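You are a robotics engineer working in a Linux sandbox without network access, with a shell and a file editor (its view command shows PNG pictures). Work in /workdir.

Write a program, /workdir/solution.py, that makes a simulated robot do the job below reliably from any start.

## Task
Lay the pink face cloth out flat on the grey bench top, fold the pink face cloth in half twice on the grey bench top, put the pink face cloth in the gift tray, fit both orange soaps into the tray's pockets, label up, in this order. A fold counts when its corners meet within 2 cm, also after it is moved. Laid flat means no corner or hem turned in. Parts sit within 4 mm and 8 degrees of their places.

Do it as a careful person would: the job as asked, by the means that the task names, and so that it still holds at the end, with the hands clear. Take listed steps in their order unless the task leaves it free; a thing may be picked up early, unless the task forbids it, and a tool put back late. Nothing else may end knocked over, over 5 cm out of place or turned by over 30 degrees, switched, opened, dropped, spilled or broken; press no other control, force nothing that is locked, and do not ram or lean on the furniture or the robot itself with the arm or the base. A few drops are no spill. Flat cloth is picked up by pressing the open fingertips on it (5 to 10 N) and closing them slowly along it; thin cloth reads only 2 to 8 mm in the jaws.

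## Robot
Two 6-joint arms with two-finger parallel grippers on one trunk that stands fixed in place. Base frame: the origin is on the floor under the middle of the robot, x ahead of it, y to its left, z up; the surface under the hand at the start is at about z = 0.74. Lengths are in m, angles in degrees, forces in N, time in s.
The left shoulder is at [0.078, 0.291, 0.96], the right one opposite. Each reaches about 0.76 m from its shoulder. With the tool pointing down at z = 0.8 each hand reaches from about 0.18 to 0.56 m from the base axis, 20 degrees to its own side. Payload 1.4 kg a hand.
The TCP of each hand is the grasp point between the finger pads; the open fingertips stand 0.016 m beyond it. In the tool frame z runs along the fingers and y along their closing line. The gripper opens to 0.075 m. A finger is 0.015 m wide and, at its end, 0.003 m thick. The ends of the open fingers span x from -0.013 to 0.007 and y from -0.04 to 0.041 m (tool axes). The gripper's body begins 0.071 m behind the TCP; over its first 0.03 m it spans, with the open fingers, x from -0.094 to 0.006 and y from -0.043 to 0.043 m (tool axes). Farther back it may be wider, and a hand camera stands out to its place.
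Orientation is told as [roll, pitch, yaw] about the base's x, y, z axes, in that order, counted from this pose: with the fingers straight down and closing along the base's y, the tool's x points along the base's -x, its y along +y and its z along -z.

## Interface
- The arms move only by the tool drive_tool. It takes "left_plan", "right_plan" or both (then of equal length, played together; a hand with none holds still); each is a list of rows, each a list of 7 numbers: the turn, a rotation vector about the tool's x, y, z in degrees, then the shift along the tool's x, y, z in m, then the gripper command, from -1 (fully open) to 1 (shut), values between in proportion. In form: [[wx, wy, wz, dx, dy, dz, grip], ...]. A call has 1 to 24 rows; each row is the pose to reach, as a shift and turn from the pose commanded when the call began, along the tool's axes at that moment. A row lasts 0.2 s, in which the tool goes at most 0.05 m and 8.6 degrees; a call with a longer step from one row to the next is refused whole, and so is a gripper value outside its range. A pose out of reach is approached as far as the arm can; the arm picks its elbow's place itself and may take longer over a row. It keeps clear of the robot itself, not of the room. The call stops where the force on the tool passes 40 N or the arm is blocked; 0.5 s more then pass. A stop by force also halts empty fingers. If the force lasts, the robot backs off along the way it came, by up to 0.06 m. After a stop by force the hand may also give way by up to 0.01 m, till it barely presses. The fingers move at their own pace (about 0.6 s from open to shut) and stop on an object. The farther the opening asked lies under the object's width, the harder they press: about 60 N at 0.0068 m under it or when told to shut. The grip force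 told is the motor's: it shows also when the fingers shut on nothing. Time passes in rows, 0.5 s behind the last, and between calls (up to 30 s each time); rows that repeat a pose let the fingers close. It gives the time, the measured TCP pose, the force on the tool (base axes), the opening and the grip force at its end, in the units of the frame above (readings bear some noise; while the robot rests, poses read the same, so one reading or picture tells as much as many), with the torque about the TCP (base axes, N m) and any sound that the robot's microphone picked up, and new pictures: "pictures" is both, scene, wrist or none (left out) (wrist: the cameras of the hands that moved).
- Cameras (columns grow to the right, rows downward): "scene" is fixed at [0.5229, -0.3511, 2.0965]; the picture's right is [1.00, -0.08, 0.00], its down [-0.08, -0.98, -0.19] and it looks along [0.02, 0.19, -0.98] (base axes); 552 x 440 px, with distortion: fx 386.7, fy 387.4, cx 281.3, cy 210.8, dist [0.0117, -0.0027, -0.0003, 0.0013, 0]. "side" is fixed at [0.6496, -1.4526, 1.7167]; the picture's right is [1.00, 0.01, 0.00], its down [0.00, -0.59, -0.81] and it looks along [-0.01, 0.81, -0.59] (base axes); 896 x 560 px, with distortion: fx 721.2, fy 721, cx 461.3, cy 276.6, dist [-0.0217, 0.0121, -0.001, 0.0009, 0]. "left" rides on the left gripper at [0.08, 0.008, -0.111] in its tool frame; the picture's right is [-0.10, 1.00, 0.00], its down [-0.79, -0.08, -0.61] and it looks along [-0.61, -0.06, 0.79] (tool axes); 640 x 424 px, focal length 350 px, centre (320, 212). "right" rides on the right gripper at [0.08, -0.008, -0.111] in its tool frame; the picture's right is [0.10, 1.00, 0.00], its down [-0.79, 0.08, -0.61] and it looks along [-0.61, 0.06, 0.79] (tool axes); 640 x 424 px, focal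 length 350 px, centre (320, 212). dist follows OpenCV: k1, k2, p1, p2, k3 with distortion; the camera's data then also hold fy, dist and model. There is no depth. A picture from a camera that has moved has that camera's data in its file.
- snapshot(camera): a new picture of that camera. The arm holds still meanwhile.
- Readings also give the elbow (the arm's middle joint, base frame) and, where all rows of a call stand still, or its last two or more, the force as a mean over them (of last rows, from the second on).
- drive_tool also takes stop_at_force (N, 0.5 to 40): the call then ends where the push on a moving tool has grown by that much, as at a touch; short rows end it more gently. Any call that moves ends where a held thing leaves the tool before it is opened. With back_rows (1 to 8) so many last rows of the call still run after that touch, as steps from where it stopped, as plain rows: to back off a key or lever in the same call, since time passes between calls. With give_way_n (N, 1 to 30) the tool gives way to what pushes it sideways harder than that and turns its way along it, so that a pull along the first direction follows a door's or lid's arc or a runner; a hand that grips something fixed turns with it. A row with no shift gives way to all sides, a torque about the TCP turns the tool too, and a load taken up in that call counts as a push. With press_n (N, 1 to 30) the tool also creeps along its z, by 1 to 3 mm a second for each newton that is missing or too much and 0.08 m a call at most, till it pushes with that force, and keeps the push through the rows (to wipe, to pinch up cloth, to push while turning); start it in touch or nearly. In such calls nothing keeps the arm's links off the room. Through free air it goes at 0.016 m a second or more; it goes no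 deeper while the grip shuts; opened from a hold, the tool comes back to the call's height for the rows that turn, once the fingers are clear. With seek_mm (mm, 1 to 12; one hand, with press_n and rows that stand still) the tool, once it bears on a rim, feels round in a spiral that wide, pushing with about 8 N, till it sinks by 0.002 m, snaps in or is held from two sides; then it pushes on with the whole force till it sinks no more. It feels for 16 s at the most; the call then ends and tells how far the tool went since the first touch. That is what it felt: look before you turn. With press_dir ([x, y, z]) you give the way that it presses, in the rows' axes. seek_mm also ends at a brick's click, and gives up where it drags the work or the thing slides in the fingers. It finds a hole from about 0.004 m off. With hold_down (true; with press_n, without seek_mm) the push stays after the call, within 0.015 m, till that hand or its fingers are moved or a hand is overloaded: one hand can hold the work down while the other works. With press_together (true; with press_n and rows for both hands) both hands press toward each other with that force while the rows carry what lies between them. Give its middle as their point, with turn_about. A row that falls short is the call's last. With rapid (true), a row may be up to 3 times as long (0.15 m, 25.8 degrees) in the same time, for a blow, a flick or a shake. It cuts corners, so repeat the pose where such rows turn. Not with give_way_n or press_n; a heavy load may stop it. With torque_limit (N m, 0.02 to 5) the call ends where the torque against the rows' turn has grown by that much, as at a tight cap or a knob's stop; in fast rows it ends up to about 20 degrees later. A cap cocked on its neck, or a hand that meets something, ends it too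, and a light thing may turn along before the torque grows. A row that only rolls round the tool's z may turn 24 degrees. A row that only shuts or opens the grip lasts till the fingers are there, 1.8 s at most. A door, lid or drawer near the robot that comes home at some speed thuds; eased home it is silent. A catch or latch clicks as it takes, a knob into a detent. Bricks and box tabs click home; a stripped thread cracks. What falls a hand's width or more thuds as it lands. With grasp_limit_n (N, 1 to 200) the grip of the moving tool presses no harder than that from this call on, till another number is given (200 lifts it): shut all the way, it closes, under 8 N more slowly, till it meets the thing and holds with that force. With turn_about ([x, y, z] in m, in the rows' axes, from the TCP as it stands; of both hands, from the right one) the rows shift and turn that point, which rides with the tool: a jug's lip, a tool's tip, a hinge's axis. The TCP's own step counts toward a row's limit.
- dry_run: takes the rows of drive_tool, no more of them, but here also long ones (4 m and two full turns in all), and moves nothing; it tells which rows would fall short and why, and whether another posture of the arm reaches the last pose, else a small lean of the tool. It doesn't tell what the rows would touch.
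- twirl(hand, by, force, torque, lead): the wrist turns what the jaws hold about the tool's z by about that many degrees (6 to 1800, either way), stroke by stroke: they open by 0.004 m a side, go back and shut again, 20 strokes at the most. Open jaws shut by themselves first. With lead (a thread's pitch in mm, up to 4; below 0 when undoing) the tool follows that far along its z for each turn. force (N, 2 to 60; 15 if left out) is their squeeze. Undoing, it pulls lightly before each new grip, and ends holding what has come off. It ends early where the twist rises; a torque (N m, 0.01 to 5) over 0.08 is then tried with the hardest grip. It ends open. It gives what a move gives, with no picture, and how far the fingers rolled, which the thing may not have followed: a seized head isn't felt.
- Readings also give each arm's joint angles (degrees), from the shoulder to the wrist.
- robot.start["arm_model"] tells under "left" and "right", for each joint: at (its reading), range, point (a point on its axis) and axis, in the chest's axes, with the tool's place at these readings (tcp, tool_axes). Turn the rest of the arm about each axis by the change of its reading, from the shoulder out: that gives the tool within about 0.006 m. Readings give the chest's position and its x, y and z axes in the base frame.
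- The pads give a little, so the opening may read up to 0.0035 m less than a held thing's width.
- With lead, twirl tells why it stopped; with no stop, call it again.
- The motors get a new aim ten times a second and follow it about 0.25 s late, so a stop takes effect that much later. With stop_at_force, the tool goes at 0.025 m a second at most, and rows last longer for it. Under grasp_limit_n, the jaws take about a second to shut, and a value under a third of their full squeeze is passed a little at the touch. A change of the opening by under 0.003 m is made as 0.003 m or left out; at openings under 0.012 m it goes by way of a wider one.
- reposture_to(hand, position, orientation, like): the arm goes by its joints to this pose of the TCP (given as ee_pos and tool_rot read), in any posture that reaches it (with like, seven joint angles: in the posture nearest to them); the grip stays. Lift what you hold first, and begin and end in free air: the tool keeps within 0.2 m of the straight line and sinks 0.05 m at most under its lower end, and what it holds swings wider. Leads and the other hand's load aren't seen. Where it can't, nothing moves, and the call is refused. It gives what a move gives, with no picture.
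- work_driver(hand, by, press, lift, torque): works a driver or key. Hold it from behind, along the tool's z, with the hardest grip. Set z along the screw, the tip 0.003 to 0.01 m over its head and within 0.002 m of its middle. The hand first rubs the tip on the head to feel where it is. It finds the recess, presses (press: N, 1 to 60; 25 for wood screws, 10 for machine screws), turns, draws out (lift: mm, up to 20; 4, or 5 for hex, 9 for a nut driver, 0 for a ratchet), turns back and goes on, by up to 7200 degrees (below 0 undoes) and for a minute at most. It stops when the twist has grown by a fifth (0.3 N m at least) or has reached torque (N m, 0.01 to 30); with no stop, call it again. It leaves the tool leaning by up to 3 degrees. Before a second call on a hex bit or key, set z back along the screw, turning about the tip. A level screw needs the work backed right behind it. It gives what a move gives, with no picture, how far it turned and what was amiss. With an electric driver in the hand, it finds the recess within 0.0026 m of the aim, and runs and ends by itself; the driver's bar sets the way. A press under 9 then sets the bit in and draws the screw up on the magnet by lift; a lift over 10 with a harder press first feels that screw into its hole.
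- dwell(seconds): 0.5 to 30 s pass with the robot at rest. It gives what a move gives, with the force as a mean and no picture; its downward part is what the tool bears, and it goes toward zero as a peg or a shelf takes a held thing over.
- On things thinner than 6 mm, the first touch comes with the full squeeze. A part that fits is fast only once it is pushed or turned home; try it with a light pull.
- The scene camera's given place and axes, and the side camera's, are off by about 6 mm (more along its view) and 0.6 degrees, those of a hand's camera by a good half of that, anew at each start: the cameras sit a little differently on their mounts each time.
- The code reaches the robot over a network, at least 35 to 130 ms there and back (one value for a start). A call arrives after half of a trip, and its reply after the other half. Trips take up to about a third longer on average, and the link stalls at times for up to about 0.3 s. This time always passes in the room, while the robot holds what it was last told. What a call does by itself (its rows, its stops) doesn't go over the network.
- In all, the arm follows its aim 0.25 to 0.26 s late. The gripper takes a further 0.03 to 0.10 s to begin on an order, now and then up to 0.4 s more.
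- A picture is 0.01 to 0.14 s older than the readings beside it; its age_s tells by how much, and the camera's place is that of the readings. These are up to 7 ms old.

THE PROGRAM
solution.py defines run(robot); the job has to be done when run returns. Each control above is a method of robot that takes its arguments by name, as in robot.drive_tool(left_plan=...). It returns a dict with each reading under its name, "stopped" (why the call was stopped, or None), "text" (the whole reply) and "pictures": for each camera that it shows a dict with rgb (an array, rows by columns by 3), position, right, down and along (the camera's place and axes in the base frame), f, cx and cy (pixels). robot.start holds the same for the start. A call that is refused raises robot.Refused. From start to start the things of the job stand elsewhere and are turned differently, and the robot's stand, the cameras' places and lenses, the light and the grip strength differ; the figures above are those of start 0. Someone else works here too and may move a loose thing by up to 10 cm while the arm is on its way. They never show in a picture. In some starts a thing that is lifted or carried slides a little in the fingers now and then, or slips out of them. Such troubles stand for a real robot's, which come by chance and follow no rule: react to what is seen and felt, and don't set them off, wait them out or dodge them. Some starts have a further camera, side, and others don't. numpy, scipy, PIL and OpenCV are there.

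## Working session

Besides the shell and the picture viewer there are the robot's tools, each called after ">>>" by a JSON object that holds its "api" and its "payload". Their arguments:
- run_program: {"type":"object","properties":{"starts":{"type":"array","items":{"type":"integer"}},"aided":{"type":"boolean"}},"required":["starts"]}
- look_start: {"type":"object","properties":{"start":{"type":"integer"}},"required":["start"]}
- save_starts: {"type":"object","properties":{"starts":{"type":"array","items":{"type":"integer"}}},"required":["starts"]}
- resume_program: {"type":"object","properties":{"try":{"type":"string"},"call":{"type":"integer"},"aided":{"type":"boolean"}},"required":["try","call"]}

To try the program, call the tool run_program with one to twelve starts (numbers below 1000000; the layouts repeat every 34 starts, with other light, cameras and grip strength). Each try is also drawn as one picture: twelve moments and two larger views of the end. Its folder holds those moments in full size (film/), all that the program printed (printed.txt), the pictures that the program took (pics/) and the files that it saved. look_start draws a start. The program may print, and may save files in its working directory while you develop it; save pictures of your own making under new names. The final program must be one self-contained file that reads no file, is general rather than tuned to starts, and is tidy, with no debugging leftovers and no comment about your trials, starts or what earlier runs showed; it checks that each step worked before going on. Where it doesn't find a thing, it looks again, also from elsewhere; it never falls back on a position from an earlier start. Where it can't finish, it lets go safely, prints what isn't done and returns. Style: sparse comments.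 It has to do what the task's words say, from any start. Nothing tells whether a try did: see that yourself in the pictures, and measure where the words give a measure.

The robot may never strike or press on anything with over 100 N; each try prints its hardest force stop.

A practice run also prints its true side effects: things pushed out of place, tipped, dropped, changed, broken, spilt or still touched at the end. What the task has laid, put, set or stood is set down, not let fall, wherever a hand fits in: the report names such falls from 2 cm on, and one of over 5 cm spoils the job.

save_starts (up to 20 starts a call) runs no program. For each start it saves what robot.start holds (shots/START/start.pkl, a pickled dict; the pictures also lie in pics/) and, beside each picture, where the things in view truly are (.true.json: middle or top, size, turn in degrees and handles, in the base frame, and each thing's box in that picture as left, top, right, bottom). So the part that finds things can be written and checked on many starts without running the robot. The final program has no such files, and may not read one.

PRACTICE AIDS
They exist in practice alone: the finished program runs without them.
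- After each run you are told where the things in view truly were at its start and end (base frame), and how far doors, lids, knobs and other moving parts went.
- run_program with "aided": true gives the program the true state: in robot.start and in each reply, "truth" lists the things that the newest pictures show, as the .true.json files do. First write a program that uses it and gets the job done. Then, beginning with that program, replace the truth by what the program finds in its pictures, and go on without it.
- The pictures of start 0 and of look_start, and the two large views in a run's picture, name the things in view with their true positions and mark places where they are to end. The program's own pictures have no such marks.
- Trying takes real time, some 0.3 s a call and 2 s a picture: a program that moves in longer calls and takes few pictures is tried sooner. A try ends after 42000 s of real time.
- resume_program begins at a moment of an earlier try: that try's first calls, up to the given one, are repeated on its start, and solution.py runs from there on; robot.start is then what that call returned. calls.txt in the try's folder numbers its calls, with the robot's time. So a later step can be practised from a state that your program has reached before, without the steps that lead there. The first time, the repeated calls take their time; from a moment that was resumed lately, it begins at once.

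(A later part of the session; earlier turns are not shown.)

```bash
cd /workdir && cat src/a_base.py src/b_vision.py
```

```text
"""Spread a face cloth, fold it twice, lay it in the gift tray and seat two soaps."""
import itertools
import math
import re

import cv2
import numpy as np
from scipy.optimize import least_squares
from scipy.spatial.transform import Rotation as Rot

BENCH = 0.74
TIP = 0.016
SPAN = 0.075
CLOTH = 0.265
SIGN = {'left': 1.0, 'right': -1.0}
HANDS = tuple(SIGN)
UP = np.array([0.0, 0.0, 1.0])
DOWN = np.diag([-1.0, 1.0, -1.0])


class Failed(Exception):
    """A step that did not work."""


# ---------------------------------------------------------------- geometry

def norm(v):
    return float(np.linalg.norm(v))


def unit(v):
    return np.asarray(v, float) / max(norm(v), 1e-9)


def bearing(v):
    return math.degrees(math.atan2(v[1], v[0]))


def heading(a):
    return np.array([math.cos(math.radians(a)), math.sin(math.radians(a))])


def left_of(v):
    return np.array([-v[1], v[0]])


def wrap(a, period=360):
    return (a + period / 2) % period - period / 2


def rx(a):
    c, s = math.cos(a), math.sin(a)
    return np.array([[1, 0, 0], [0, c, -s], [0, s, c]])


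def ry(a):
    c, s = math.cos(a), math.sin(a)
    return np.array([[c, 0, s], [0, 1, 0], [-s, 0, c]])


def rz(a):
    c, s = math.cos(a), math.sin(a)
    return np.array([[c, -s, 0], [s, c, 0], [0, 0, 1]])


def turn_of(vector):
    return cv2.Rodrigues(np.asarray(vector, float))[0]


def turn_between(a, b):
    return Rot.from_matrix(a.T @ b).as_rotvec()


def tool(yaw, pitch=0.0, roll=0.0):
    """Fingers down and closing across `yaw`; pitch points them along it, roll to its left."""
    return rz(math.radians(yaw)) @ rx(math.radians(roll)) @ ry(-math.radians(pitch)) @ DOWN


def over(xy, height, R):
    """TCP position that has the fingertips `height` above the bench at xy."""
    return np.array([xy[0], xy[1], BENCH + height]) - TIP * R[:, 2]


def tips(p, R):
    return p + TIP * R[:, 2]


# ---------------------------------------------------------------- arm model

UPPER, FORE, WRIST, BEND = 0.264, 0.2522, 0.0737, math.radians(13.76)
HAND = np.array([0.044, 0.0, 0.1666])
LIMITS = np.radians([[-144, 169], [-84, 114], [38, 171], [-82, 82], [7, 173], [-112, 112]])
STIFFNESS = np.array([80.0, 80.0, 80.0, 10.0, 10.0, 10.0])
FRICTION = np.radians([0.3, 1.2, 0.9, 0.65, 0.4, 0.55])
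# Spheres round the gripper, the wrist and the camera: tool x, y, z and radius.
BULK = np.array([[0, 0.03, 0, 0.012], [0, -0.03, 0, 0.012], [-0.02, 0.04, -0.09, 0.022],
                 [-0.02, -0.04, -0.09, 0.022], [-0.06, 0, -0.095, 0.045],
                 [-0.044, 0, -0.1666, 0.069], [0.09, 0, -0.111, 0.02]])
PLATFORM = np.array([0.175, 0.41, 0.865])


def base_of(hand):
    return np.array([0.06, 0.3 * SIGN[hand], 0.96])


def forward(hand, q):
    """TCP position, orientation and position Jacobian at joint angles q."""
    s = SIGN[hand]
    A = rz(-s * q[0])

    def link(a):
        return A[:, 0] * math.sin(a) + UP * math.cos(a)

    shoulder = base_of(hand) + 0.02 * A[:, 0]
    elbow = shoulder + UPPER * link(q[1])
    knuckle = elbow + FORE * link(q[1] + q[2] - BEND)
    pitch = q[1] + q[2] + q[3]
    wrist = knuckle + WRIST * link(pitch)
    B = A @ ry(pitch - math.pi)
    C = B @ rx(s * (q[4] - math.pi / 2))
    R = C @ rz(s * q[5]) @ DOWN
    p = wrist + R @ HAND
    axes = np.array([-s * UP, A[:, 1], A[:, 1], A[:, 1], s * B[:, 0], s * C[:, 2]])
    points = np.array([base_of(hand), shoulder, elbow, knuckle, wrist, wrist])
    return p, R, np.cross(axes, p - points).T


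def inverse(hand, p, R):
    s = SIGN[hand]
    w = p - R @ HAND - base_of(hand)
    azimuth = math.atan2(w[1], w[0])
    M = rz(-azimuth) @ R @ DOWN
    pitch = math.atan2(M[0, 2], M[2, 2]) + math.pi
    x = math.hypot(w[0], w[1]) - 0.02 - WRIST * math.sin(pitch)
    z = w[2] - WRIST * math.cos(pitch)
    k = (x * x + z * z - UPPER ** 2 - FORE ** 2) / (2 * UPPER * FORE)
    if abs(k) > 1:
        return None
    bend = math.acos(k)
    lift = math.atan2(x, z) - math.atan2(FORE * math.sin(bend), UPPER + FORE * k)
    side = math.asin(-max(-1.0, min(1.0, M[1, 2])))
    return np.array([-s * azimuth, lift, bend + BEND, pitch - lift - bend - BEND,
                     s * side + math.pi / 2, s * math.atan2(M[1, 0], M[1, 1])])


def reaches(hand, p, R):
    q = inverse(hand, p, R)
    if q is None or (q < LIMITS[:, 0]).any() or (q > LIMITS[:, 1]).any():
        return False
    centres = p + BULK[:, :3] @ R.T
    beyond = np.maximum(np.c_[centres[:, 0], abs(centres[:, 1]), centres[:, 2]] - PLATFORM, 0)
    post = np.linalg.norm(centres[:, :2] - base_of(hand)[:2], axis=1) - 0.06
    return bool((np.minimum(np.linalg.norm(beyond, axis=1), post) > BULK[:, 3]).all())


def gap_between(a, b):
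    """Free room between two grippers at poses a and b."""
    ca, cb = a[0] + BULK[:, :3] @ a[1].T, b[0] + BULK[:, :3] @ b[1].T
    return float((np.linalg.norm(ca[:, None] - cb, axis=2) - BULK[:, 3, None] - BULK[:, 3]).min())


def leaning(hand, xy, height, R):
    """The pose nearest to R with the fingertips at a place, leaning as far as the reach needs."""
    out = unit(np.asarray(xy) - base_of(hand)[:2])
    axis = np.array([out[1], -out[0], 0])
    for twist in (0, 10, -10, 20, -20, 35, -35):
        for tilt in [*range(0, 76, 2), *range(-2, -30, -2)]:
            Q = turn_of(axis * math.radians(tilt)) @ rz(math.radians(twist)) @ R
            if reaches(hand, over(xy, height, Q), Q):
                return over(xy, height, Q), Q
    raise Failed(f'the {hand} hand cannot reach [{xy[0]:.2f}, {xy[1]:.2f}]')


def grasps(hand, xy, wanted, slack=0):
    """Ways to set the fingertips down at xy, near one of the (yaw, roll) wanted: (cost, orientation)."""
    found = []
    margin = 0.012 * unit(np.asarray(xy) - base_of(hand)[:2])
    for rank, (yaw, roll) in enumerate(wanted):
        for off in range(-slack, slack + 1, 10 if slack > 20 else 5):
            for pitch in range(-32, 37, 4):
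                R = tool(yaw + off, pitch, roll)
                if all(reaches(hand, over(xy + k * margin, z, R), R) for k, z in ((-0.5, -0.02), (1, 0), (1, 0.04))):
                    found.append((abs(off) + 0.7 * abs(pitch) + 12 * rank, R))
    return sorted(found, key=lambda f: f[0])


def across(direction):
    """Both ways of closing the fingers across a direction."""
    return [(bearing(direction), 0), (bearing(direction) + 180, 0)]


def along(inward, lean):
    """Both ways of closing the fingers along a direction, pointing into it by `lean`."""
    return [(bearing(inward) - 90, lean), (bearing(inward) + 90, -lean)]


def yaw_of(R):
    return bearing(R[:, 1]) - 90


def pitch_of(R):
    return math.degrees(math.asin(R[:2, 2] @ heading(yaw_of(R))))


# ---------------------------------------------------------------- pictures

# Corners of a finger in the tool frame, y counted outward from its pad.
FINGER = np.array([[0.008, 0, 0.016], [0.008, 0.003, 0.016], [-0.013, 0, 0.016], [-0.013, 0.003, 0.016],
                   [0.007, 0.025, -0.05], [0.007, -0.001, -0.05], [-0.05, -0.001, -0.05],
                   [-0.04, 0.028, -0.05], [0.007, 0.025, -0.075]])
HOUSING = np.array([[x, y, z] for x in (0.006, -0.09) for y in (-0.046, 0.046) for z in (-0.056, -0.1)])


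class View:
    """A picture with its camera, and its colours as measured against the grey bench."""

    def __init__(self, picture):
        self.rgb = np.asarray(picture['rgb'], np.float32)
        self.at = np.array(picture['position'], float)
        u, _, vt = np.linalg.svd([picture['right'], picture['down'], picture['along']])
        self.axes = u @ vt
        self.K = np.array([[picture['f'], 0, picture['cx']],
                           [0, picture.get('fy') or picture['f'], picture['cy']], [0, 0, 1.0]])
        self.dist = np.array(np.zeros(5) if picture.get('dist') is None else picture['dist'], float)
        self.seen = np.ones(self.rgb.shape[:2], np.uint8)
        self.grey = None

    def pixels(self, points):
        c = (np.asarray(points, float) - self.at) @ self.axes.T
        depth = np.maximum(c[..., 2], 1e-3)
        x, y = c[..., 0] / depth, c[..., 1] / depth
        k1, k2, p1, p2, k3 = self.dist
        r2 = np.minimum(x * x + y * y, 2.0)
        g = 1 + r2 * (k1 + r2 * (k2 + r2 * k3))
        x, y = x * g + 2 * p1 * x * y + p2 * (r2 + 2 * x * x), y * g + p1 * (r2 + 2 * y * y) + 2 * p2 * x * y
        return np.stack([self.K[0, 0] * x + self.K[0, 2], self.K[1, 1] * y + self.K[1, 2]], -1)

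    def hide(self, points):
        hull = cv2.convexHull(self.pixels(points).astype(np.int32))
        cv2.fillConvexPoly(self.seen, hull, 0)
        cv2.polylines(self.seen, [hull], True, 0, 4)

    def hide_gripper(self, p, R, width):
        for part in [HOUSING] + [(FINGER + [0, width / 2, 0]) * [1, s, 1] for s in (1, -1)]:
            self.hide(p + part @ R.T)

    def hide_pink(self):
        r, g, b = cv2.split(cv2.blur(self.rgb, (5, 5)) / self.grey)
        pink = (r > 1.1 * g) & (g - b < 0.03 * g + 0.4 * (r - g))
        pink = cv2.morphologyEx(pink.astype(np.uint8), cv2.MORPH_OPEN, np.ones((7, 7), np.uint8))
        self.seen[cv2.dilate(pink, np.ones((9, 9), np.uint8)) > 0] = 0

    def mount_error(self, p, R, width):
        """How far the camera sits from its given place, in tool axes, going by the fingertips."""
        ends = p + np.array([[0.007, s * (width / 2 + 0.0016), TIP] for s in (1, -1)]) @ R.T
        grey = cv2.GaussianBlur(self.rgb.mean(2), (0, 0), 0.8)
        found = []
        for u, v in self.pixels(ends).astype(int):
            window = grey[v - 30:v + 40, u - 32:u + 33]
            dark, bright = np.percentile(window, (4, 60))
            labels = cv2.connectedComponents((window < (dark + bright) / 2).astype(np.uint8))[1]
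            rows, columns = np.nonzero(labels == np.bincount(labels[-1], minlength=2)[1:].argmax() + 1)
            if bright < 1.6 * dark or not len(rows) or rows.min() < 3:
                return None
            end = columns[rows < rows.min() + 3]
            if np.ptp(end) > 14:
                return None
            found.append([u - 32 + end.mean(), v - 30 + rows.min() - 0.5])
        fit = least_squares(lambda d: (self.pixels(ends - R @ d) - found).ravel(), np.zeros(3), x_scale=0.001)
        return fit.x if abs(fit.fun).max() < 4 and norm(fit.x) < 0.015 else None

    def balance(self, region=None):
        """Take the commonest nearly colourless tone as the bench's grey."""
        rgb = cv2.blur(self.rgb, (5, 5))
        use = (self.seen > 0) if region is None else region
        px = rgb[use & (rgb.max(2) < 250) & (rgb.min(2) > 45)][::3]
        ab = np.log(px[:, [0, 2]] / px[:, 1:2])
        plain = (ab[:, 0] < 0.12) & (abs(ab[:, 1] + 0.03) < 0.18) & (ab[:, 0] > -0.22)
        self.grey = np.median(px[plain], 0) if plain.sum() > 200 else np.full(3, 160.0)


class Patch:
    """A view redrawn from straight above on a level plane; columns run along x, rows along y."""

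    def __init__(self, view, low, high, res, z=BENCH + 0.003):
        self.low, self.res = np.array(low, float), res
        xs, ys = np.meshgrid(np.arange(low[0], high[0], res), np.arange(low[1], high[1], res))
        uv = view.pixels(np.stack([xs, ys, np.full_like(xs, z)], -1)).astype(np.float32)
        rgb = cv2.remap(view.rgb, uv, None, cv2.INTER_LINEAR, borderMode=cv2.BORDER_REPLICATE)
        self.seen = cv2.remap(view.seen, uv, None, cv2.INTER_NEAREST) > 0
        self.xy = np.stack([xs, ys], -1)
        rgb = cv2.GaussianBlur(rgb, (0, 0), 0.8)
        self.glare = rgb[..., 0] > 249
        rgb = rgb * (view.grey[1] / view.grey)
        self.light = rgb[..., 1] / view.grey[1]
        self.red = (rgb[..., 0] - rgb[..., 1]) / (rgb[..., 1] + 12)
        self.yellow = (rgb[..., 1] - rgb[..., 2]) / (rgb[..., 1] + 12)
        self.rgb = rgb  #DEV

    def place(self, px):
        return self.low + np.asarray(px, float) * self.res

    def pink(self):
        level = np.where(self.yellow < 0.03 + 0.4 * self.red, self.red, 0).astype(np.float32)
        size = int(0.03 / self.res) | 1
        smooth = cv2.blur(level, (size // 5 | 1, size // 5 | 1))
        peak = cv2.dilate(smooth, np.ones((size, size), np.uint8))
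        # The cloth is the first thing to be overexposed, and then loses its colour.
        mask = (level > np.clip(0.5 * peak, 0.06, 0.17)) | (self.glare & (self.yellow < 0.09))
        mask &= self.seen & (self.light > 0.2)
        return cv2.morphologyEx(mask.astype(np.uint8), cv2.MORPH_OPEN, np.ones((3, 3), np.uint8))

    def wood(self):
        return ramp(self.yellow, 0.08, 0.18) * ramp(self.red, -0.08, -0.02) * self.seen

    def mean_over(self, level, yaw, *boxes):
        """At each place, the mean level in boxes (x, y, half length, half width) turned by yaw."""
        half = int(max(math.hypot(abs(x) + a, abs(y) + b) for x, y, a, b in boxes) / self.res) + 2
        xy = np.stack(np.meshgrid(*[np.arange(-half, half + 1) * self.res] * 2), -1)
        u, v = xy @ heading(yaw), xy @ heading(yaw + 90)
        kernel = sum(np.clip(0.5 + np.minimum(a - abs(u - x), b - abs(v - y)) / self.res, 0, 1)
                     for x, y, a, b in boxes)
        return cv2.filter2D(level.astype(np.float32), -1, kernel / kernel.sum(), borderType=cv2.BORDER_CONSTANT)


def ramp(level, start, end):
    return np.clip((level - start) / (end - start), 0, 1)


def fit_line(points):
    middle = points.mean(0)
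    return middle, np.linalg.svd(points - middle, full_matrices=False)[2][0]


def crossing(a, b):
    return a[0] + a[1] * np.linalg.solve(np.c_[a[1], -b[1]], b[0] - a[0])[0]


class Corner:
    def __init__(self, index, xy, inward, angle):
        self.index, self.xy, self.inward, self.angle = index, xy, inward, angle


class Outline:
    """The cloth's silhouette: points 2 mm apart, anticlockwise, and its corners."""

    STEP = 0.002

    def __init__(self, points):
        if cv2.contourArea(points.astype(np.float32), True) < 0:
            points = points[::-1]
        points = sum(np.roll(points, k, 0) for k in range(-2, 3)) / 5
        ring = np.vstack([points, points[:1]])
        run = np.r_[0, np.cumsum(np.linalg.norm(np.diff(ring, axis=0), axis=1))]
        at = np.arange(0, run[-1], self.STEP)
        self.points = np.c_[np.interp(at, run, ring[:, 0]), np.interp(at, run, ring[:, 1])]
        m = cv2.moments((self.points * 1000).astype(np.float32))
        self.area = m['m00'] / 1e6
        self.centre = np.array([m['m10'], m['m01']]) / m['m00'] / 1000
        self.corners = self.find_corners()

    def stretch(self, a, b):
        return self.points[np.arange(a, b + 1) % len(self.points)]

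    def find_corners(self):
        pts = self.points
        ahead = np.roll(pts, -14, 0) - np.roll(pts, -3, 0)
        behind = np.roll(pts, 3, 0) - np.roll(pts, 14, 0)
        bend = wrap(np.degrees(np.arctan2(ahead[:, 1], ahead[:, 0]) - np.arctan2(behind[:, 1], behind[:, 0])))
        bend = sum(np.roll(bend, k) for k in range(-3, 4)) / 7
        peak = np.max([np.roll(bend, k) for k in range(-12, 13)], 0)
        corners = []
        for i in np.flatnonzero((bend >= peak) & (bend > 38)):
            inward = unit(unit(ahead[i]) - unit(behind[i]))
            near = self.stretch(i - 6, i + 6)
            k = int(np.argmin(near @ inward))
            corners.append(Corner(i + k - 6, near[k], inward, 180 - bend[i]))
        return corners

    def between(self, a, b):
        return self.stretch(a.index, a.index + (b.index - a.index) % len(self.points))

    def bulge(self, a, b):
        """How far the outline strays from the straight line from corner a on to corner b."""
        return float(abs((self.between(a, b) - a.xy) @ left_of(unit(b.xy - a.xy))).max())

    def quad(self):
        """The four crossings of the sides of the enclosing rectangle, each side fitted by itself."""
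        box = cv2.boxPoints(cv2.minAreaRect((self.points * 1000).astype(np.float32))) / 1000
        if cv2.contourArea(box.astype(np.float32), True) < 0:
            box = box[::-1]
        ends = [int(np.argmin(np.linalg.norm(self.points - c, axis=1))) for c in box]
        lines = []
        for a, b in zip(ends, ends[1:] + ends[:1]):
            side = self.stretch(a, a + (b - a) % len(self.points))
            lines.append(fit_line(side[len(side) // 10:len(side) - len(side) // 10]))
        return np.array([crossing(lines[i - 1], lines[i]) for i in range(4)])

    def is_like(self, other):
        return np.linalg.norm(self.points[::5, None] - other.points, axis=2).min(1).mean() < 0.005

    def is_flat(self):
        if self.area < 0.955 * CLOTH ** 2:
            return False
        quad = self.quad()
        sides = np.linalg.norm(quad - np.roll(quad, 1, 0), axis=1)
        cut = max(np.linalg.norm(self.points - c, axis=1).min() for c in quad)
        return sides.min() > 0.955 * CLOTH and cut < 0.011

    def is_folded(self, length, width):
        """Whether it is about a rectangle of these shares of the cloth's side."""
        if not -0.02 < self.area / CLOTH ** 2 - length * width < 0.075:
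            return False
        quad = self.quad()
        sides = np.sort(np.linalg.norm(quad - np.roll(quad, 1, 0), axis=1))
        return abs(sides - 0.01 - CLOTH * np.repeat([width, length], 2)).max() < 0.035


def find_cloth(view):
    patch = Patch(view, (0.05, -0.85), (1.0, 0.95), 0.0015)
    mask = cv2.morphologyEx(patch.pink(), cv2.MORPH_CLOSE, np.ones((3, 3), np.uint8))
    contours = cv2.findContours(mask, cv2.RETR_EXTERNAL, cv2.CHAIN_APPROX_NONE)[0]
    best, most = None, 0.03
    for contour in contours:
        if 0.006 < cv2.contourArea(contour) * patch.res ** 2 < 1.4 * CLOTH ** 2:
            inside = cv2.drawContours(np.zeros_like(mask), [contour], 0, 1, -1) > 0
            pinkness = np.percentile(patch.red[inside] - patch.yellow[inside], 80)
            if pinkness > most:
                best, most = contour, pinkness
    return None if best is None else Outline(patch.place(best[:, 0]))


def match_outline(view, points, xy, radius, search, z):
    """Where a hand camera sees the stretch of the outline round xy: the shift, or None."""
    res, half = 0.001, 1.5 * radius + search
    patch = Patch(view, xy - half, xy + half, res, BENCH + z)
    sample = np.where(patch.seen, 2.0 * patch.pink() - 1, 0)
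    pad = int(search / res)
    drawn = np.zeros(np.add(sample.shape, 2 * pad), np.uint8)
    cv2.fillPoly(drawn, [np.round(((points - patch.low) / res + pad) * 8).astype(np.int32)], 1, shift=3)
    drawn = 2 * drawn.astype(np.float32) - 1
    shifts = (pad - np.stack(np.meshgrid(np.arange(2 * pad + 1), np.arange(2 * pad + 1)), -1)) * res
    shift = np.zeros(2)
    for spread in (max(radius, 0.8 * search), radius, radius):
        weight = np.exp(-((patch.xy - xy - shift) ** 2).sum(-1) / (2 * spread ** 2)) * patch.seen
        if (weight * (sample > 0)).sum() < 0.03 * weight.sum():
            return None
        score = cv2.matchTemplate(drawn, (sample * weight / weight.sum()).astype(np.float32), cv2.TM_CCORR)
        best = np.unravel_index(np.argmax(score - 0.015 * (shifts ** 2).sum(-1) / search ** 2), score.shape)
        shift = shifts[best]
    DBG['match'] = round(float(score[best]), 2)  #DEV
    return shift if score[best] > 0.7 and abs(shift).max() < search else None


def span_of(view, xy, way, out, heights):
    """The length of a fold's lower part from its free end to its crease, along the side near xy; or None."""
    span = 0.0
    for ahead, z in zip((way, -way), heights):
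        patch = Patch(view, xy - 0.17, xy + 0.17, 0.0008, BENCH + z)
        mask = cv2.morphologyEx(patch.pink(), cv2.MORPH_CLOSE, np.ones((5, 5), np.uint8))
        contours = cv2.findContours(mask, cv2.RETR_EXTERNAL, cv2.CHAIN_APPROX_NONE)[0]
        if not contours:
            return None
        x, y = np.array([ahead, out]) @ (patch.place(max(contours, key=cv2.contourArea)[:, 0]) - xy).T
        end = abs(y - 0.015) < 0.05
        end &= x > x[end].max(initial=0) - 0.02
        depth = y[end].max(initial=0) - y
        lane = end & (depth > 0.025) & (depth < 0.06)
        if not lane.any():
            return None
        span += np.median(x[lane])
    return span
```

```bash
cd /workdir && cat src/c_rig.py src/g_run.py src/z_dev.py src/x31.py src/x32.py
```

```text
# ---------------------------------------------------------------- motion

class Arm:
    """What one arm was told, what it is meant to do, and how it lags."""

    def __init__(self, pose, width):
        self.sent = self.goal = pose
        self.width = width
        self.adrift = False
        self.side = np.zeros(6)
        self.lead = np.array([-FRICTION, FRICTION])
        self.mounts = []
        self.grey = None


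class Rig:
    """Moves the hands through absolute poses, leading each joint by its friction."""

    def __init__(self, robot):
        self.robot = robot
        self.reply = robot.start
        self.scene = None, None
        self.has_side = 'side' in self.reply.get('pictures', {})
        self.arms = {h: Arm(self.pose(h), 0.0 if self.squeeze(h) > 3 else self.width(h)) for h in HANDS}
        for hand in HANDS:
            if hand in self.reply.get('pictures', {}):
                self.hand_view(hand)

    def pose(self, hand):
        R = Rot.from_euler('xyz', self.reply[hand + '_tool_rot'], degrees=True).as_matrix() @ DOWN
        return np.array(self.reply[hand + '_ee_pos'], float), R

    def width(self, hand):
        return self.reply[hand + '_width']

    def squeeze(self, hand):
        return self.reply[hand + '_finger_force']

    def aims(self, hand, poses, push):
        arm = self.arms[hand]
        before, aims = inverse(hand, *arm.goal), []
        for p, R, width in poses:
            q = inverse(hand, p, R)
            if q is not None and before is not None:
                arm.side = np.clip(arm.side + (q - before) / math.radians(0.25), -1, 1)
                lead = arm.lead.mean(0) + arm.side * (arm.lead[1] - arm.lead[0]) / 2
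                if push:
                    lead = lead - push * forward(hand, q)[2][2] / STIFFNESS
                p, R, _ = forward(hand, q + lead)
            aims.append((p, R, width))
            before = q
        return aims

    @staticmethod
    def subdivide(starts, paths, step, degrees):
        rows, now = {h: [] for h in paths}, dict(starts)
        for stops in zip(*paths.values()):
            legs, count = {}, 1
            for hand, stop in zip(paths, stops):
                p0, R0, w0 = now[hand]
                now[hand] = p, R, w = [old if new is None else new for old, new in zip(now[hand], stop)]
                legs[hand] = p0, R0, w0, p - p0, turn_between(R0, R), w - w0
                count = max(count, math.ceil(norm(p - p0) / step - 1e-6),
                            math.ceil(math.degrees(norm(legs[hand][4])) / degrees - 1e-6))
            for hand, (p0, R0, w0, dp, dr, dw) in legs.items():
                rows[hand] += [(p0 + f * dp, R0 @ turn_of(f * dr), w0 + f * dw)
                               for f in np.arange(1, count + 1) / count]
        return rows

    def plans(self, rows):
        plans = {}
        for hand, poses in rows.items():
            (p0, R0), before = self.arms[hand].sent, np.zeros(3)
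            plan = plans[hand + '_plan'] = []
            for p, R, width in poses:
                turn = np.degrees(turn_between(R0, R))
                before = min((turn, turn - 360 * unit(turn)), key=lambda t: norm(t - before))
                plan.append(np.r_[before, R0.T @ (p - p0), np.clip(round(1 - 2 * width / SPAN, 4), -1, 1)].tolist())
        return plans

    def feasible(self, rows):
        sparse = {h: r[::-math.ceil(len(r) / 24)][::-1] for h, r in rows.items()}
        text = self.robot.dry_run(**self.plans(sparse))['text']
        if 'fall short' in text: log('  | DRY', text[:200])  #DEV
        return 'fall short' not in text

    def move(self, paths, step=0.03, push=0.0, hold=0, check=False, pictures=None, **options):
        """Play paths of (position, orientation, opening), None keeping a value; True if not cut short."""
        arms = {h: self.arms[h] for h in paths}
        sides = {h: a.side for h, a in arms.items()}
        pace = 3 if options.get('rapid') else 1
        poses = self.subdivide({h: (*a.goal, a.width) for h, a in arms.items()}, paths, step, 7.5 * pace)
        aims = {h: self.aims(h, poses[h], push) for h in arms}
        rows = self.subdivide({h: (*a.sent, a.width) for h, a in arms.items()}, aims, 0.049 * pace, 8.4 * pace)
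        if check and not self.feasible(rows):
            for hand, arm in arms.items():
                arm.side = sides[hand]
            return False
        rows = {h: r + r[-1:] * hold for h, r in rows.items()}
        left = len(next(iter(rows.values())))
        while left:
            done = min(left, 24)
            extra = {'pictures': pictures} if pictures and done == left else {}
            self.reply = self.robot.drive_tool(**self.plans({h: r[:done] for h, r in rows.items()}),
                                               **options, **extra)
            dev_reply(self.reply)  #DEV
            short = re.findall(r'out of reach.*?row (\d+).*?short by ([\d.]+) m', self.reply['text'])
            if short:
                done = min(int(row) for row, _ in short)
            for hand, arm in arms.items():
                *arm.sent, arm.width = rows[hand][done - 1]
                arm.adrift |= bool(short)
            if self.reply['stopped'] or any(float(by) > 0.003 for _, by in short):
                for hand, arm in arms.items():
                    arm.goal, arm.side = self.pose(hand), np.zeros(6)
                    if self.reply['stopped']:
                        arm.sent = arm.goal
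                return False
            rows, left = {h: r[done:] for h, r in rows.items()}, left - done
        for hand, arm in arms.items():
            arm.goal = poses[hand][-1][:2]
        return True

    def stay(self, hands, rows=1, **options):
        return self.move({h: [(None, None, None)] * rows for h in hands}, **options)

    def grip(self, hands, width, **options):
        return self.move({h: [(None, None, width)] for h in hands}, **options)

    def travel(self, goals, width=None, then=None, **options):
        """Go to poses through free air along the joints' own arcs, and on through `then`."""
        paths = {}
        for hand, goal in goals.items():
            q0, q1 = inverse(hand, *self.arms[hand].goal), inverse(hand, *goal)
            paths[hand] = [(*goal, width)] if q0 is None else (q0, q1)
        count = 1
        for hand, ends in paths.items():
            if len(ends) == 2:
                (p0, R0), (p1, R1) = self.arms[hand].goal, goals[hand]
                count = max(count, math.ceil(norm(p1 - p0) / 0.037),
                            math.ceil(math.degrees(norm(turn_between(R0, R1))) / 7))
        for hand, ends in paths.items():
            if len(ends) == 2:
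                floor = min(self.arms[hand].goal[0][2], goals[hand][0][2])
                steps = [forward(hand, ends[0] + (ends[1] - ends[0]) * k / count)[:2] for k in range(1, count + 1)]
                paths[hand] = [(np.r_[p[:2], max(p[2], floor)], R, width) for p, R in steps]
            else:
                paths[hand] = ends * count
            paths[hand] += then[hand] if then else []
        return self.move(paths, step=0.044, check=True, **options)

    def settle(self, hands, within=0.002, tries=3, **options):
        """Work off what the joints' friction has left of the error."""
        for _ in range(tries):
            astray = []
            for hand in hands:
                arm, now = self.arms[hand], self.pose(hand)
                if norm(now[0] - arm.goal[0]) < within and norm(turn_between(now[1], arm.goal[1])) < 0.02:
                    continue
                wanted, reached = inverse(hand, *arm.goal), inverse(hand, *now)
                if wanted is None or reached is None:
                    continue
                astray.append(hand)
                for j, error in enumerate(wanted - reached):
                    if abs(error) > math.radians(0.07):
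                        if abs(arm.side[j]) > 0.9:
                            arm.lead[int(arm.side[j] > 0), j] += 0.9 * error
                        arm.side[j] = math.copysign(1, error)
                arm.lead = np.clip(arm.lead, np.array([-FRICTION, FRICTION]) - 0.025,
                                   np.array([-FRICTION, FRICTION]) + 0.025)
            if not astray:
                break
            self.stay(hands, 2, **options)

    def rise(self, hands, height, width=None):
        """Straight up until the fingertips are that high."""
        paths = {}
        for hand in hands:
            p, R = self.arms[hand].goal
            end = tips(p, R)
            if end[2] < BENCH + height - 0.002:
                paths[hand] = [(*leaning(hand, end[:2], height, R), width)]
        return self.move(paths) if paths else True

    def park(self, hands=HANDS):
        """Out of the way at the sides, with open fingers."""
        goals = {}
        for hand in hands:
            R = tool(55 * SIGN[hand])
            goal = over((0.21, 0.53 * SIGN[hand]), 0.17, R), R
            if norm(self.arms[hand].goal[0] - goal[0]) > 0.01:
                goals[hand] = goal
        self.rise(goals, 0.1)
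        if goals and not self.travel(goals, SPAN):
            for hand in goals:
                self.arms[hand].adrift = True
        for hand, (p, R) in goals.items():
            arm = self.arms[hand]
            if arm.adrift:
                rpy = Rot.from_matrix(R @ DOWN).as_euler('xyz', degrees=True)
                try:
                    self.reply = self.robot.reposture_to(hand=hand, position=p.tolist(), orientation=rpy.tolist())
                except self.robot.Refused:
                    continue
                dev_show(self, hand, 'reposture')  #DEV
                arm.sent = arm.goal = self.pose(hand) if self.reply['stopped'] else (p, R)
                arm.side, arm.adrift = np.zeros(6), False

    def hand_view(self, hand):
        """The hand camera's picture in the last reply, placed by the fingertips that it shows."""
        if hand not in self.reply.get('pictures', {}):
            self.stay([hand], pictures='wrist')
        arm, view = self.arms[hand], View(self.reply['pictures'][hand])
        p, R = self.pose(hand)
        if self.width(hand) > 0.035 and self.squeeze(hand) < 2:
            error = view.mount_error(p, R, self.width(hand))
            if error is not None:
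                arm.mounts.append(error)
        if arm.mounts:
            view.at = view.at + R @ np.median(arm.mounts, 0)
        view.hide_gripper(p, R, self.width(hand))
        view.balance()
        return view

    def fixed_view(self, camera='scene'):
        reply = self.robot.snapshot(camera=camera)
        dev_reply(reply)  #DEV
        view = View(reply['pictures'][camera])
        ahead = [[0.3, -0.3, BENCH], [0.75, -0.3, BENCH], [0.75, 0.35, BENCH], [0.3, 0.35, BENCH]]
        region = cv2.fillConvexPoly(np.zeros_like(view.seen), view.pixels(ahead).astype(np.int32), 1)
        view.balance(region > 0)
        return view

    def outlooks(self):
        """Views of the bench: the scene camera's first, then those from elsewhere."""
        self.park()
        if self.scene[0] is not self.reply:
            self.scene = self.reply, self.fixed_view()
        yield self.scene[1]
        yield self.fixed_view()
        if self.has_side:
            yield self.fixed_view('side')
        for y in (0.25, 0.0):
            for hand in HANDS:
                R = tool(0, 55)
                if self.travel({hand: leaning(hand, (0.4, y * SIGN[hand]), 0.4, R)}, hold=1, pictures='wrist'):
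                    view = self.hand_view(hand)
                    self.park()
                    yield view

    def search(self, finder, what):
        for view in self.outlooks():
            found = finder(view)
            if found:
                return found
        raise Failed(f'{what} is not to be seen')


def run(robot):
    rig = Rig(robot)
    cloth, soaps = Cloth(rig), Soaps(rig)
    left = ['folding the cloth and putting it in the tray', 'fitting the soaps']
    try:
        for step in (cloth.finish, soaps.fill):
            step()
            left.pop(0)
    except (Failed, robot.Refused) as why:
        print(f'Not done: {" and ".join(left)} ({why}).')
    try:
        cloth.let_go()
        rig.park()
    except (Failed, robot.Refused) as why:
        print(f'The hands could not be parked ({why}).')
import time, traceback
np.set_printoptions(precision=3, suppress=True, linewidth=220)
LOG = open('log.txt', 'w'); T0 = time.time(); TRUTH = {}; NOW = [0]; VAR = {}
def log(*a): print(*a, file=LOG, flush=True)
def dev_reply(r):
    NOW[0] = r.get('time_s', NOW[0])
    soaps = []
    for t in r.get('truth') or []:
        TRUTH[t['name']] = t
        if 'guest soap' in t['name']: soaps.append(t)
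    if soaps: TRUTH['soaps'] = soaps
    extra = [l for l in r['text'].split('\n') if l.startswith(('stopped', 'left hand', 'right hand', 'sound', 'heard'))]
    if extra: log('  |', str(extra)[:230])
def dev_show(rig, hands, tag):
    for h in ([hands] if isinstance(hands, str) else hands):
        p, R = rig.pose(h); L = rig.reply
        log(f"  {tag:7s} t={L['time_s']:.0f} {h[0]} p={p} e={((p - rig.arms[h].goal[0]) * 1000).round(1)} rot={np.round(L[h + '_tool_rot'])} F={np.round(L.get(h + '_mean force', L[h + '_wrist_force']))} w={L[h + '_width']} ff={L[h + '_finger_force']}")
def dev_side(rig):
    try: dev_reply(rig.robot.snapshot(camera='side'))
    except Exception: pass
def dev_outline(o):
    c = TRUTH.get('pink face cloth'); s = ''
    if c:
        oc = np.array(c['own_corners']); s = f"open={c['lies_open']} top={c['top_z']} oc={oc.round(3).tolist()}"
    log(f"LOOK t={NOW[0]:.0f}/{time.time() - T0:.0f} area={o.area / CLOTH ** 2:.2f} angles={[round(k.angle) for k in o.corners]} {s}")
def dev_gaps(tag, u, v):
    c = TRUTH.get('pink face cloth')
    if not c: return
    oc = np.array(c['own_corners']); B = np.array([u, v])
    log('GAPS', tag, ' '.join(f"{i}-{j}:{((B @ (oc[i, :2] - oc[j, :2])) * 1000).round().astype(int).tolist()}" for i, j in ((1, 0), (2, 3), (0, 3), (1, 2))), 'z', ((oc[:, 2] - BENCH) * 1000).round().astype(int).tolist(), 'max', round(1000 * max(norm(a[:2] - b[:2]) for a in oc for b in oc)))
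def which(robot):
    k = np.array(robot.start['pictures']['scene']['position'])
    return min(KEYS, key=lambda i: np.linalg.norm(KEYS[i] - k))

def dev_pose(pose): return f"{(pose[0] * 1000).round(1)} {Rot.from_matrix(pose[1]).as_euler('xyz', degrees=True).round(1)}".replace('  ', ' ')
def dev_misfit():
    t = TRUTH.get('wooden gift tray')
    if not t: return ''
    tray = level_pose(t['centre'], 0.772, t['yaw'])
    fits = [(misfit(level_pose(s['centre'], s['centre'][2], s['yaw']), tray, k), s['tilt']) for s in TRUTH.get('soaps', []) for k in (0, 1)]
    return ' '.join(f"true {(f[0][0] * 1000).round(1)} {f[0][1]:.0f} {f[1]}" for f in fits if norm(f[0][0][:2]) < 0.04) + f" tray {t['centre'][:2]} {t['yaw']}"

def dev_resync(rig):
    for h in HANDS:
        R = tool(55 * SIGN[h]); p = over((0.21, 0.53 * SIGN[h]), 0.17, R)
        rig.reply = rig.robot.reposture_to(hand=h, position=p.tolist(), orientation=Rot.from_matrix(R @ DOWN).as_euler('xyz', degrees=True).tolist())
        rig.arms[h].sent = rig.arms[h].goal = (p, R)
def true_pairs(u, v):
    """fold 1: {hand: top - bottom}"""
    oc = np.array(TRUTH['pink face cloth']['own_corners']); k = np.argsort(-oc[:, :2] @ v); out = {}
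    for h, pair in zip(HANDS, (k[:2], k[2:])):
        b, t = pair[np.argsort(oc[pair, 2])]; out[h] = (t, b)
    return out
def dev_state(tag, u, v):
    c = TRUTH['pink face cloth']; oc = np.array(c['own_corners']); B = np.array([u, v]); P = VAR.get('pairs')
    if not P: return
    r = lambda a: np.round(np.asarray(a) * 1000).astype(int).tolist()
    A, Bq, C, D = P['right'][1], P['right'][0], P['left'][0], P['left'][1]
    d = lambda i, j: r(B @ (oc[i, :2] - oc[j, :2]))
    far = norm(oc[A, :2] - oc[D, :2]) > 0.15
    log('ST', tag, f"B-A{d(Bq, A)} C-D{d(C, D)}" if far else f"B{d(Bq, A)} C{d(C, A)} D{d(D, A)} max={round(1000 * max(norm(a[:2] - b[:2]) for a in oc for b in oc))}",
        'z', r(oc[[A, Bq, C, D], 2] - BENCH), 'A', r(B @ oc[A, :2]), *(['D', r(B @ oc[D, :2])] if far else []), 'top', r(c['top_z'] - BENCH), f't={NOW[0]:.0f}')
    SHOTS.append((NOW[0], tag, oc[[A, Bq, C, D]].tolist())); __import__('json').dump(SHOTS, open('shots.json', 'w'))
SHOTS = []
dev_gaps = dev_state
def dev_track(tag, job, u, v):
    """own corners (ordered as at the flat look) and fingertips, in u, v"""
    oc = np.array(TRUTH['pink face cloth']['own_corners'])[VAR['order']]; B = np.array([u, v])
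    r = lambda a: np.round(np.asarray(a) * 1000).astype(int).tolist()
    f = lambda p: r(np.r_[B @ p[:2], p[2] - BENCH])
    log('TR', tag, 'L tip', f(tips(*job.rig.pose('left'))), 'C', f(oc[0]), 'D', f(oc[3]), 'sh', r(B @ job.shift['left']), '| R tip', f(tips(*job.rig.pose('right'))), 'B', f(oc[1]), 'A', f(oc[2]), 'sh', r(B @ job.shift['right']), 'top', r(TRUTH['pink face cloth']['top_z'] - BENCH))
def dev_order(quad):
    oc = np.array(TRUTH['pink face cloth']['own_corners'])[:, :2]
    VAR['order'] = k = [int(np.argmin(np.linalg.norm((oc - oc.mean(0)) - (q - quad.mean(0)), axis=1))) for q in quad]
    VAR['pairs'] = dict(left=(k[0], k[3]), right=(k[1], k[2]))
def dev_bite(job, spots, u, v):
    job.rig.stay(HANDS, pictures='wrist'); dev_reply(job.rig.robot.snapshot(camera='scene')); dev_track('pinch', job, u, v)
    oc = np.array(TRUTH['pink face cloth']['own_corners'])[VAR['order']]
    log('BITE', *[f"{h[0]} gauged {(s.at - s.mark) @ u * 1000:.0f} true {265 - (oc[j, :2] - oc[i, :2]) @ u * 1000:.0f}" for (h, s), (i, j) in zip(spots.items(), ((0, 3), (1, 2)))])
def dev_view(job, tag, hand, xy, way):
    P = VAR['pairs']; oc = np.array(TRUTH['pink face cloth']['own_corners'])[[P['right'][1], P['right'][0], P['left'][0], P['left'][1]]]
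    rig = job.rig; pic = dict(rig.reply['pictures'][hand]); pic['rgb'] = np.asarray(pic['rgb'], np.uint8)
    __import__('pickle').dump(dict(pic=pic, pose=rig.pose(hand), hand=hand, xy=xy + job.shift[hand], way=way, oc=oc, mounts=rig.arms[hand].mounts, floor=job.floor[hand]), open(f'view_{tag}_{NOW[0]:.0f}.pkl', 'wb'))
    log('  view', tag, hand)

def dev_tray(job, o):
    w = job.spine; c = points_of(job.tray, BED)[:2]; rel = (o.points - c) @ np.array([w, left_of(w)]).T
    log('BED along', (rel[:, 0].min() * 1000).round(), (rel[:, 0].max() * 1000).round(), 'across', (rel[:, 1].min() * 1000).round(), (rel[:, 1].max() * 1000).round(), 'area', round(o.area / CLOTH ** 2, 3), 'overhang', round(job.overhang(o.points), 3), 'tray', job.tray[0][:2].round(3))
def quiet(f):
    def g(*a, **k):
        try: return f(*a, **k)
        except (KeyError, TypeError): return None
    return g
dev_state, dev_track, dev_order, dev_misfit = map(quiet, (dev_state, dev_track, dev_order, dev_misfit))

def dev_jig(job, hand, at, to, z, turns):
    rig, w = job.rig, job.spine; way = -(w + left_of(w)); p0 = tips(*rig.pose(hand))[:2]
    rig.stay([hand], push=5.0, pictures='wrist'); dev_state('press', w, left_of(w))
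    for od in VAR['jig']:
        job.carry({hand: [(to + od * way, z)]}, {hand: turns[1]}, 0.006, push=5.0, hold=2, pictures='wrist')
        log('  JIG', od, 'told', (np.array([w, left_of(w)]) @ (to + od * way - at) * 1000).round(), 'went', (np.array([w, left_of(w)]) @ (tips(*rig.pose(hand))[:2] - p0) * 1000).round(), dev_misfit())
        dev_state('jig', w, left_of(w))
real_run=run
def run(robot):
    dev_reply(robot.start); VAR['cap']=CAP
    try: real_run(robot)
    except Exception: log('  | EXC',traceback.format_exc()[-600:])
    log('END',NOW[0],dev_misfit())
CAP=420
real_run=run
def run(robot):
    dev_reply(robot.start); VAR['cap']=CAP
    k=int(abs(robot.start['pictures']['scene']['position'][0])*1e4)%2
    VAR['jig']=[(0,0.008,0.016),(0,0.008,0.016,0.024)][k]
    fill=Soaps.fill; Soaps.fill=lambda self:fill(self) if NOW[0]<265 else None
    try: real_run(robot)
    except Exception: log('  | EXC',traceback.format_exc()[-600:])
    log('END',NOW[0],dev_misfit())
CAP=310
```

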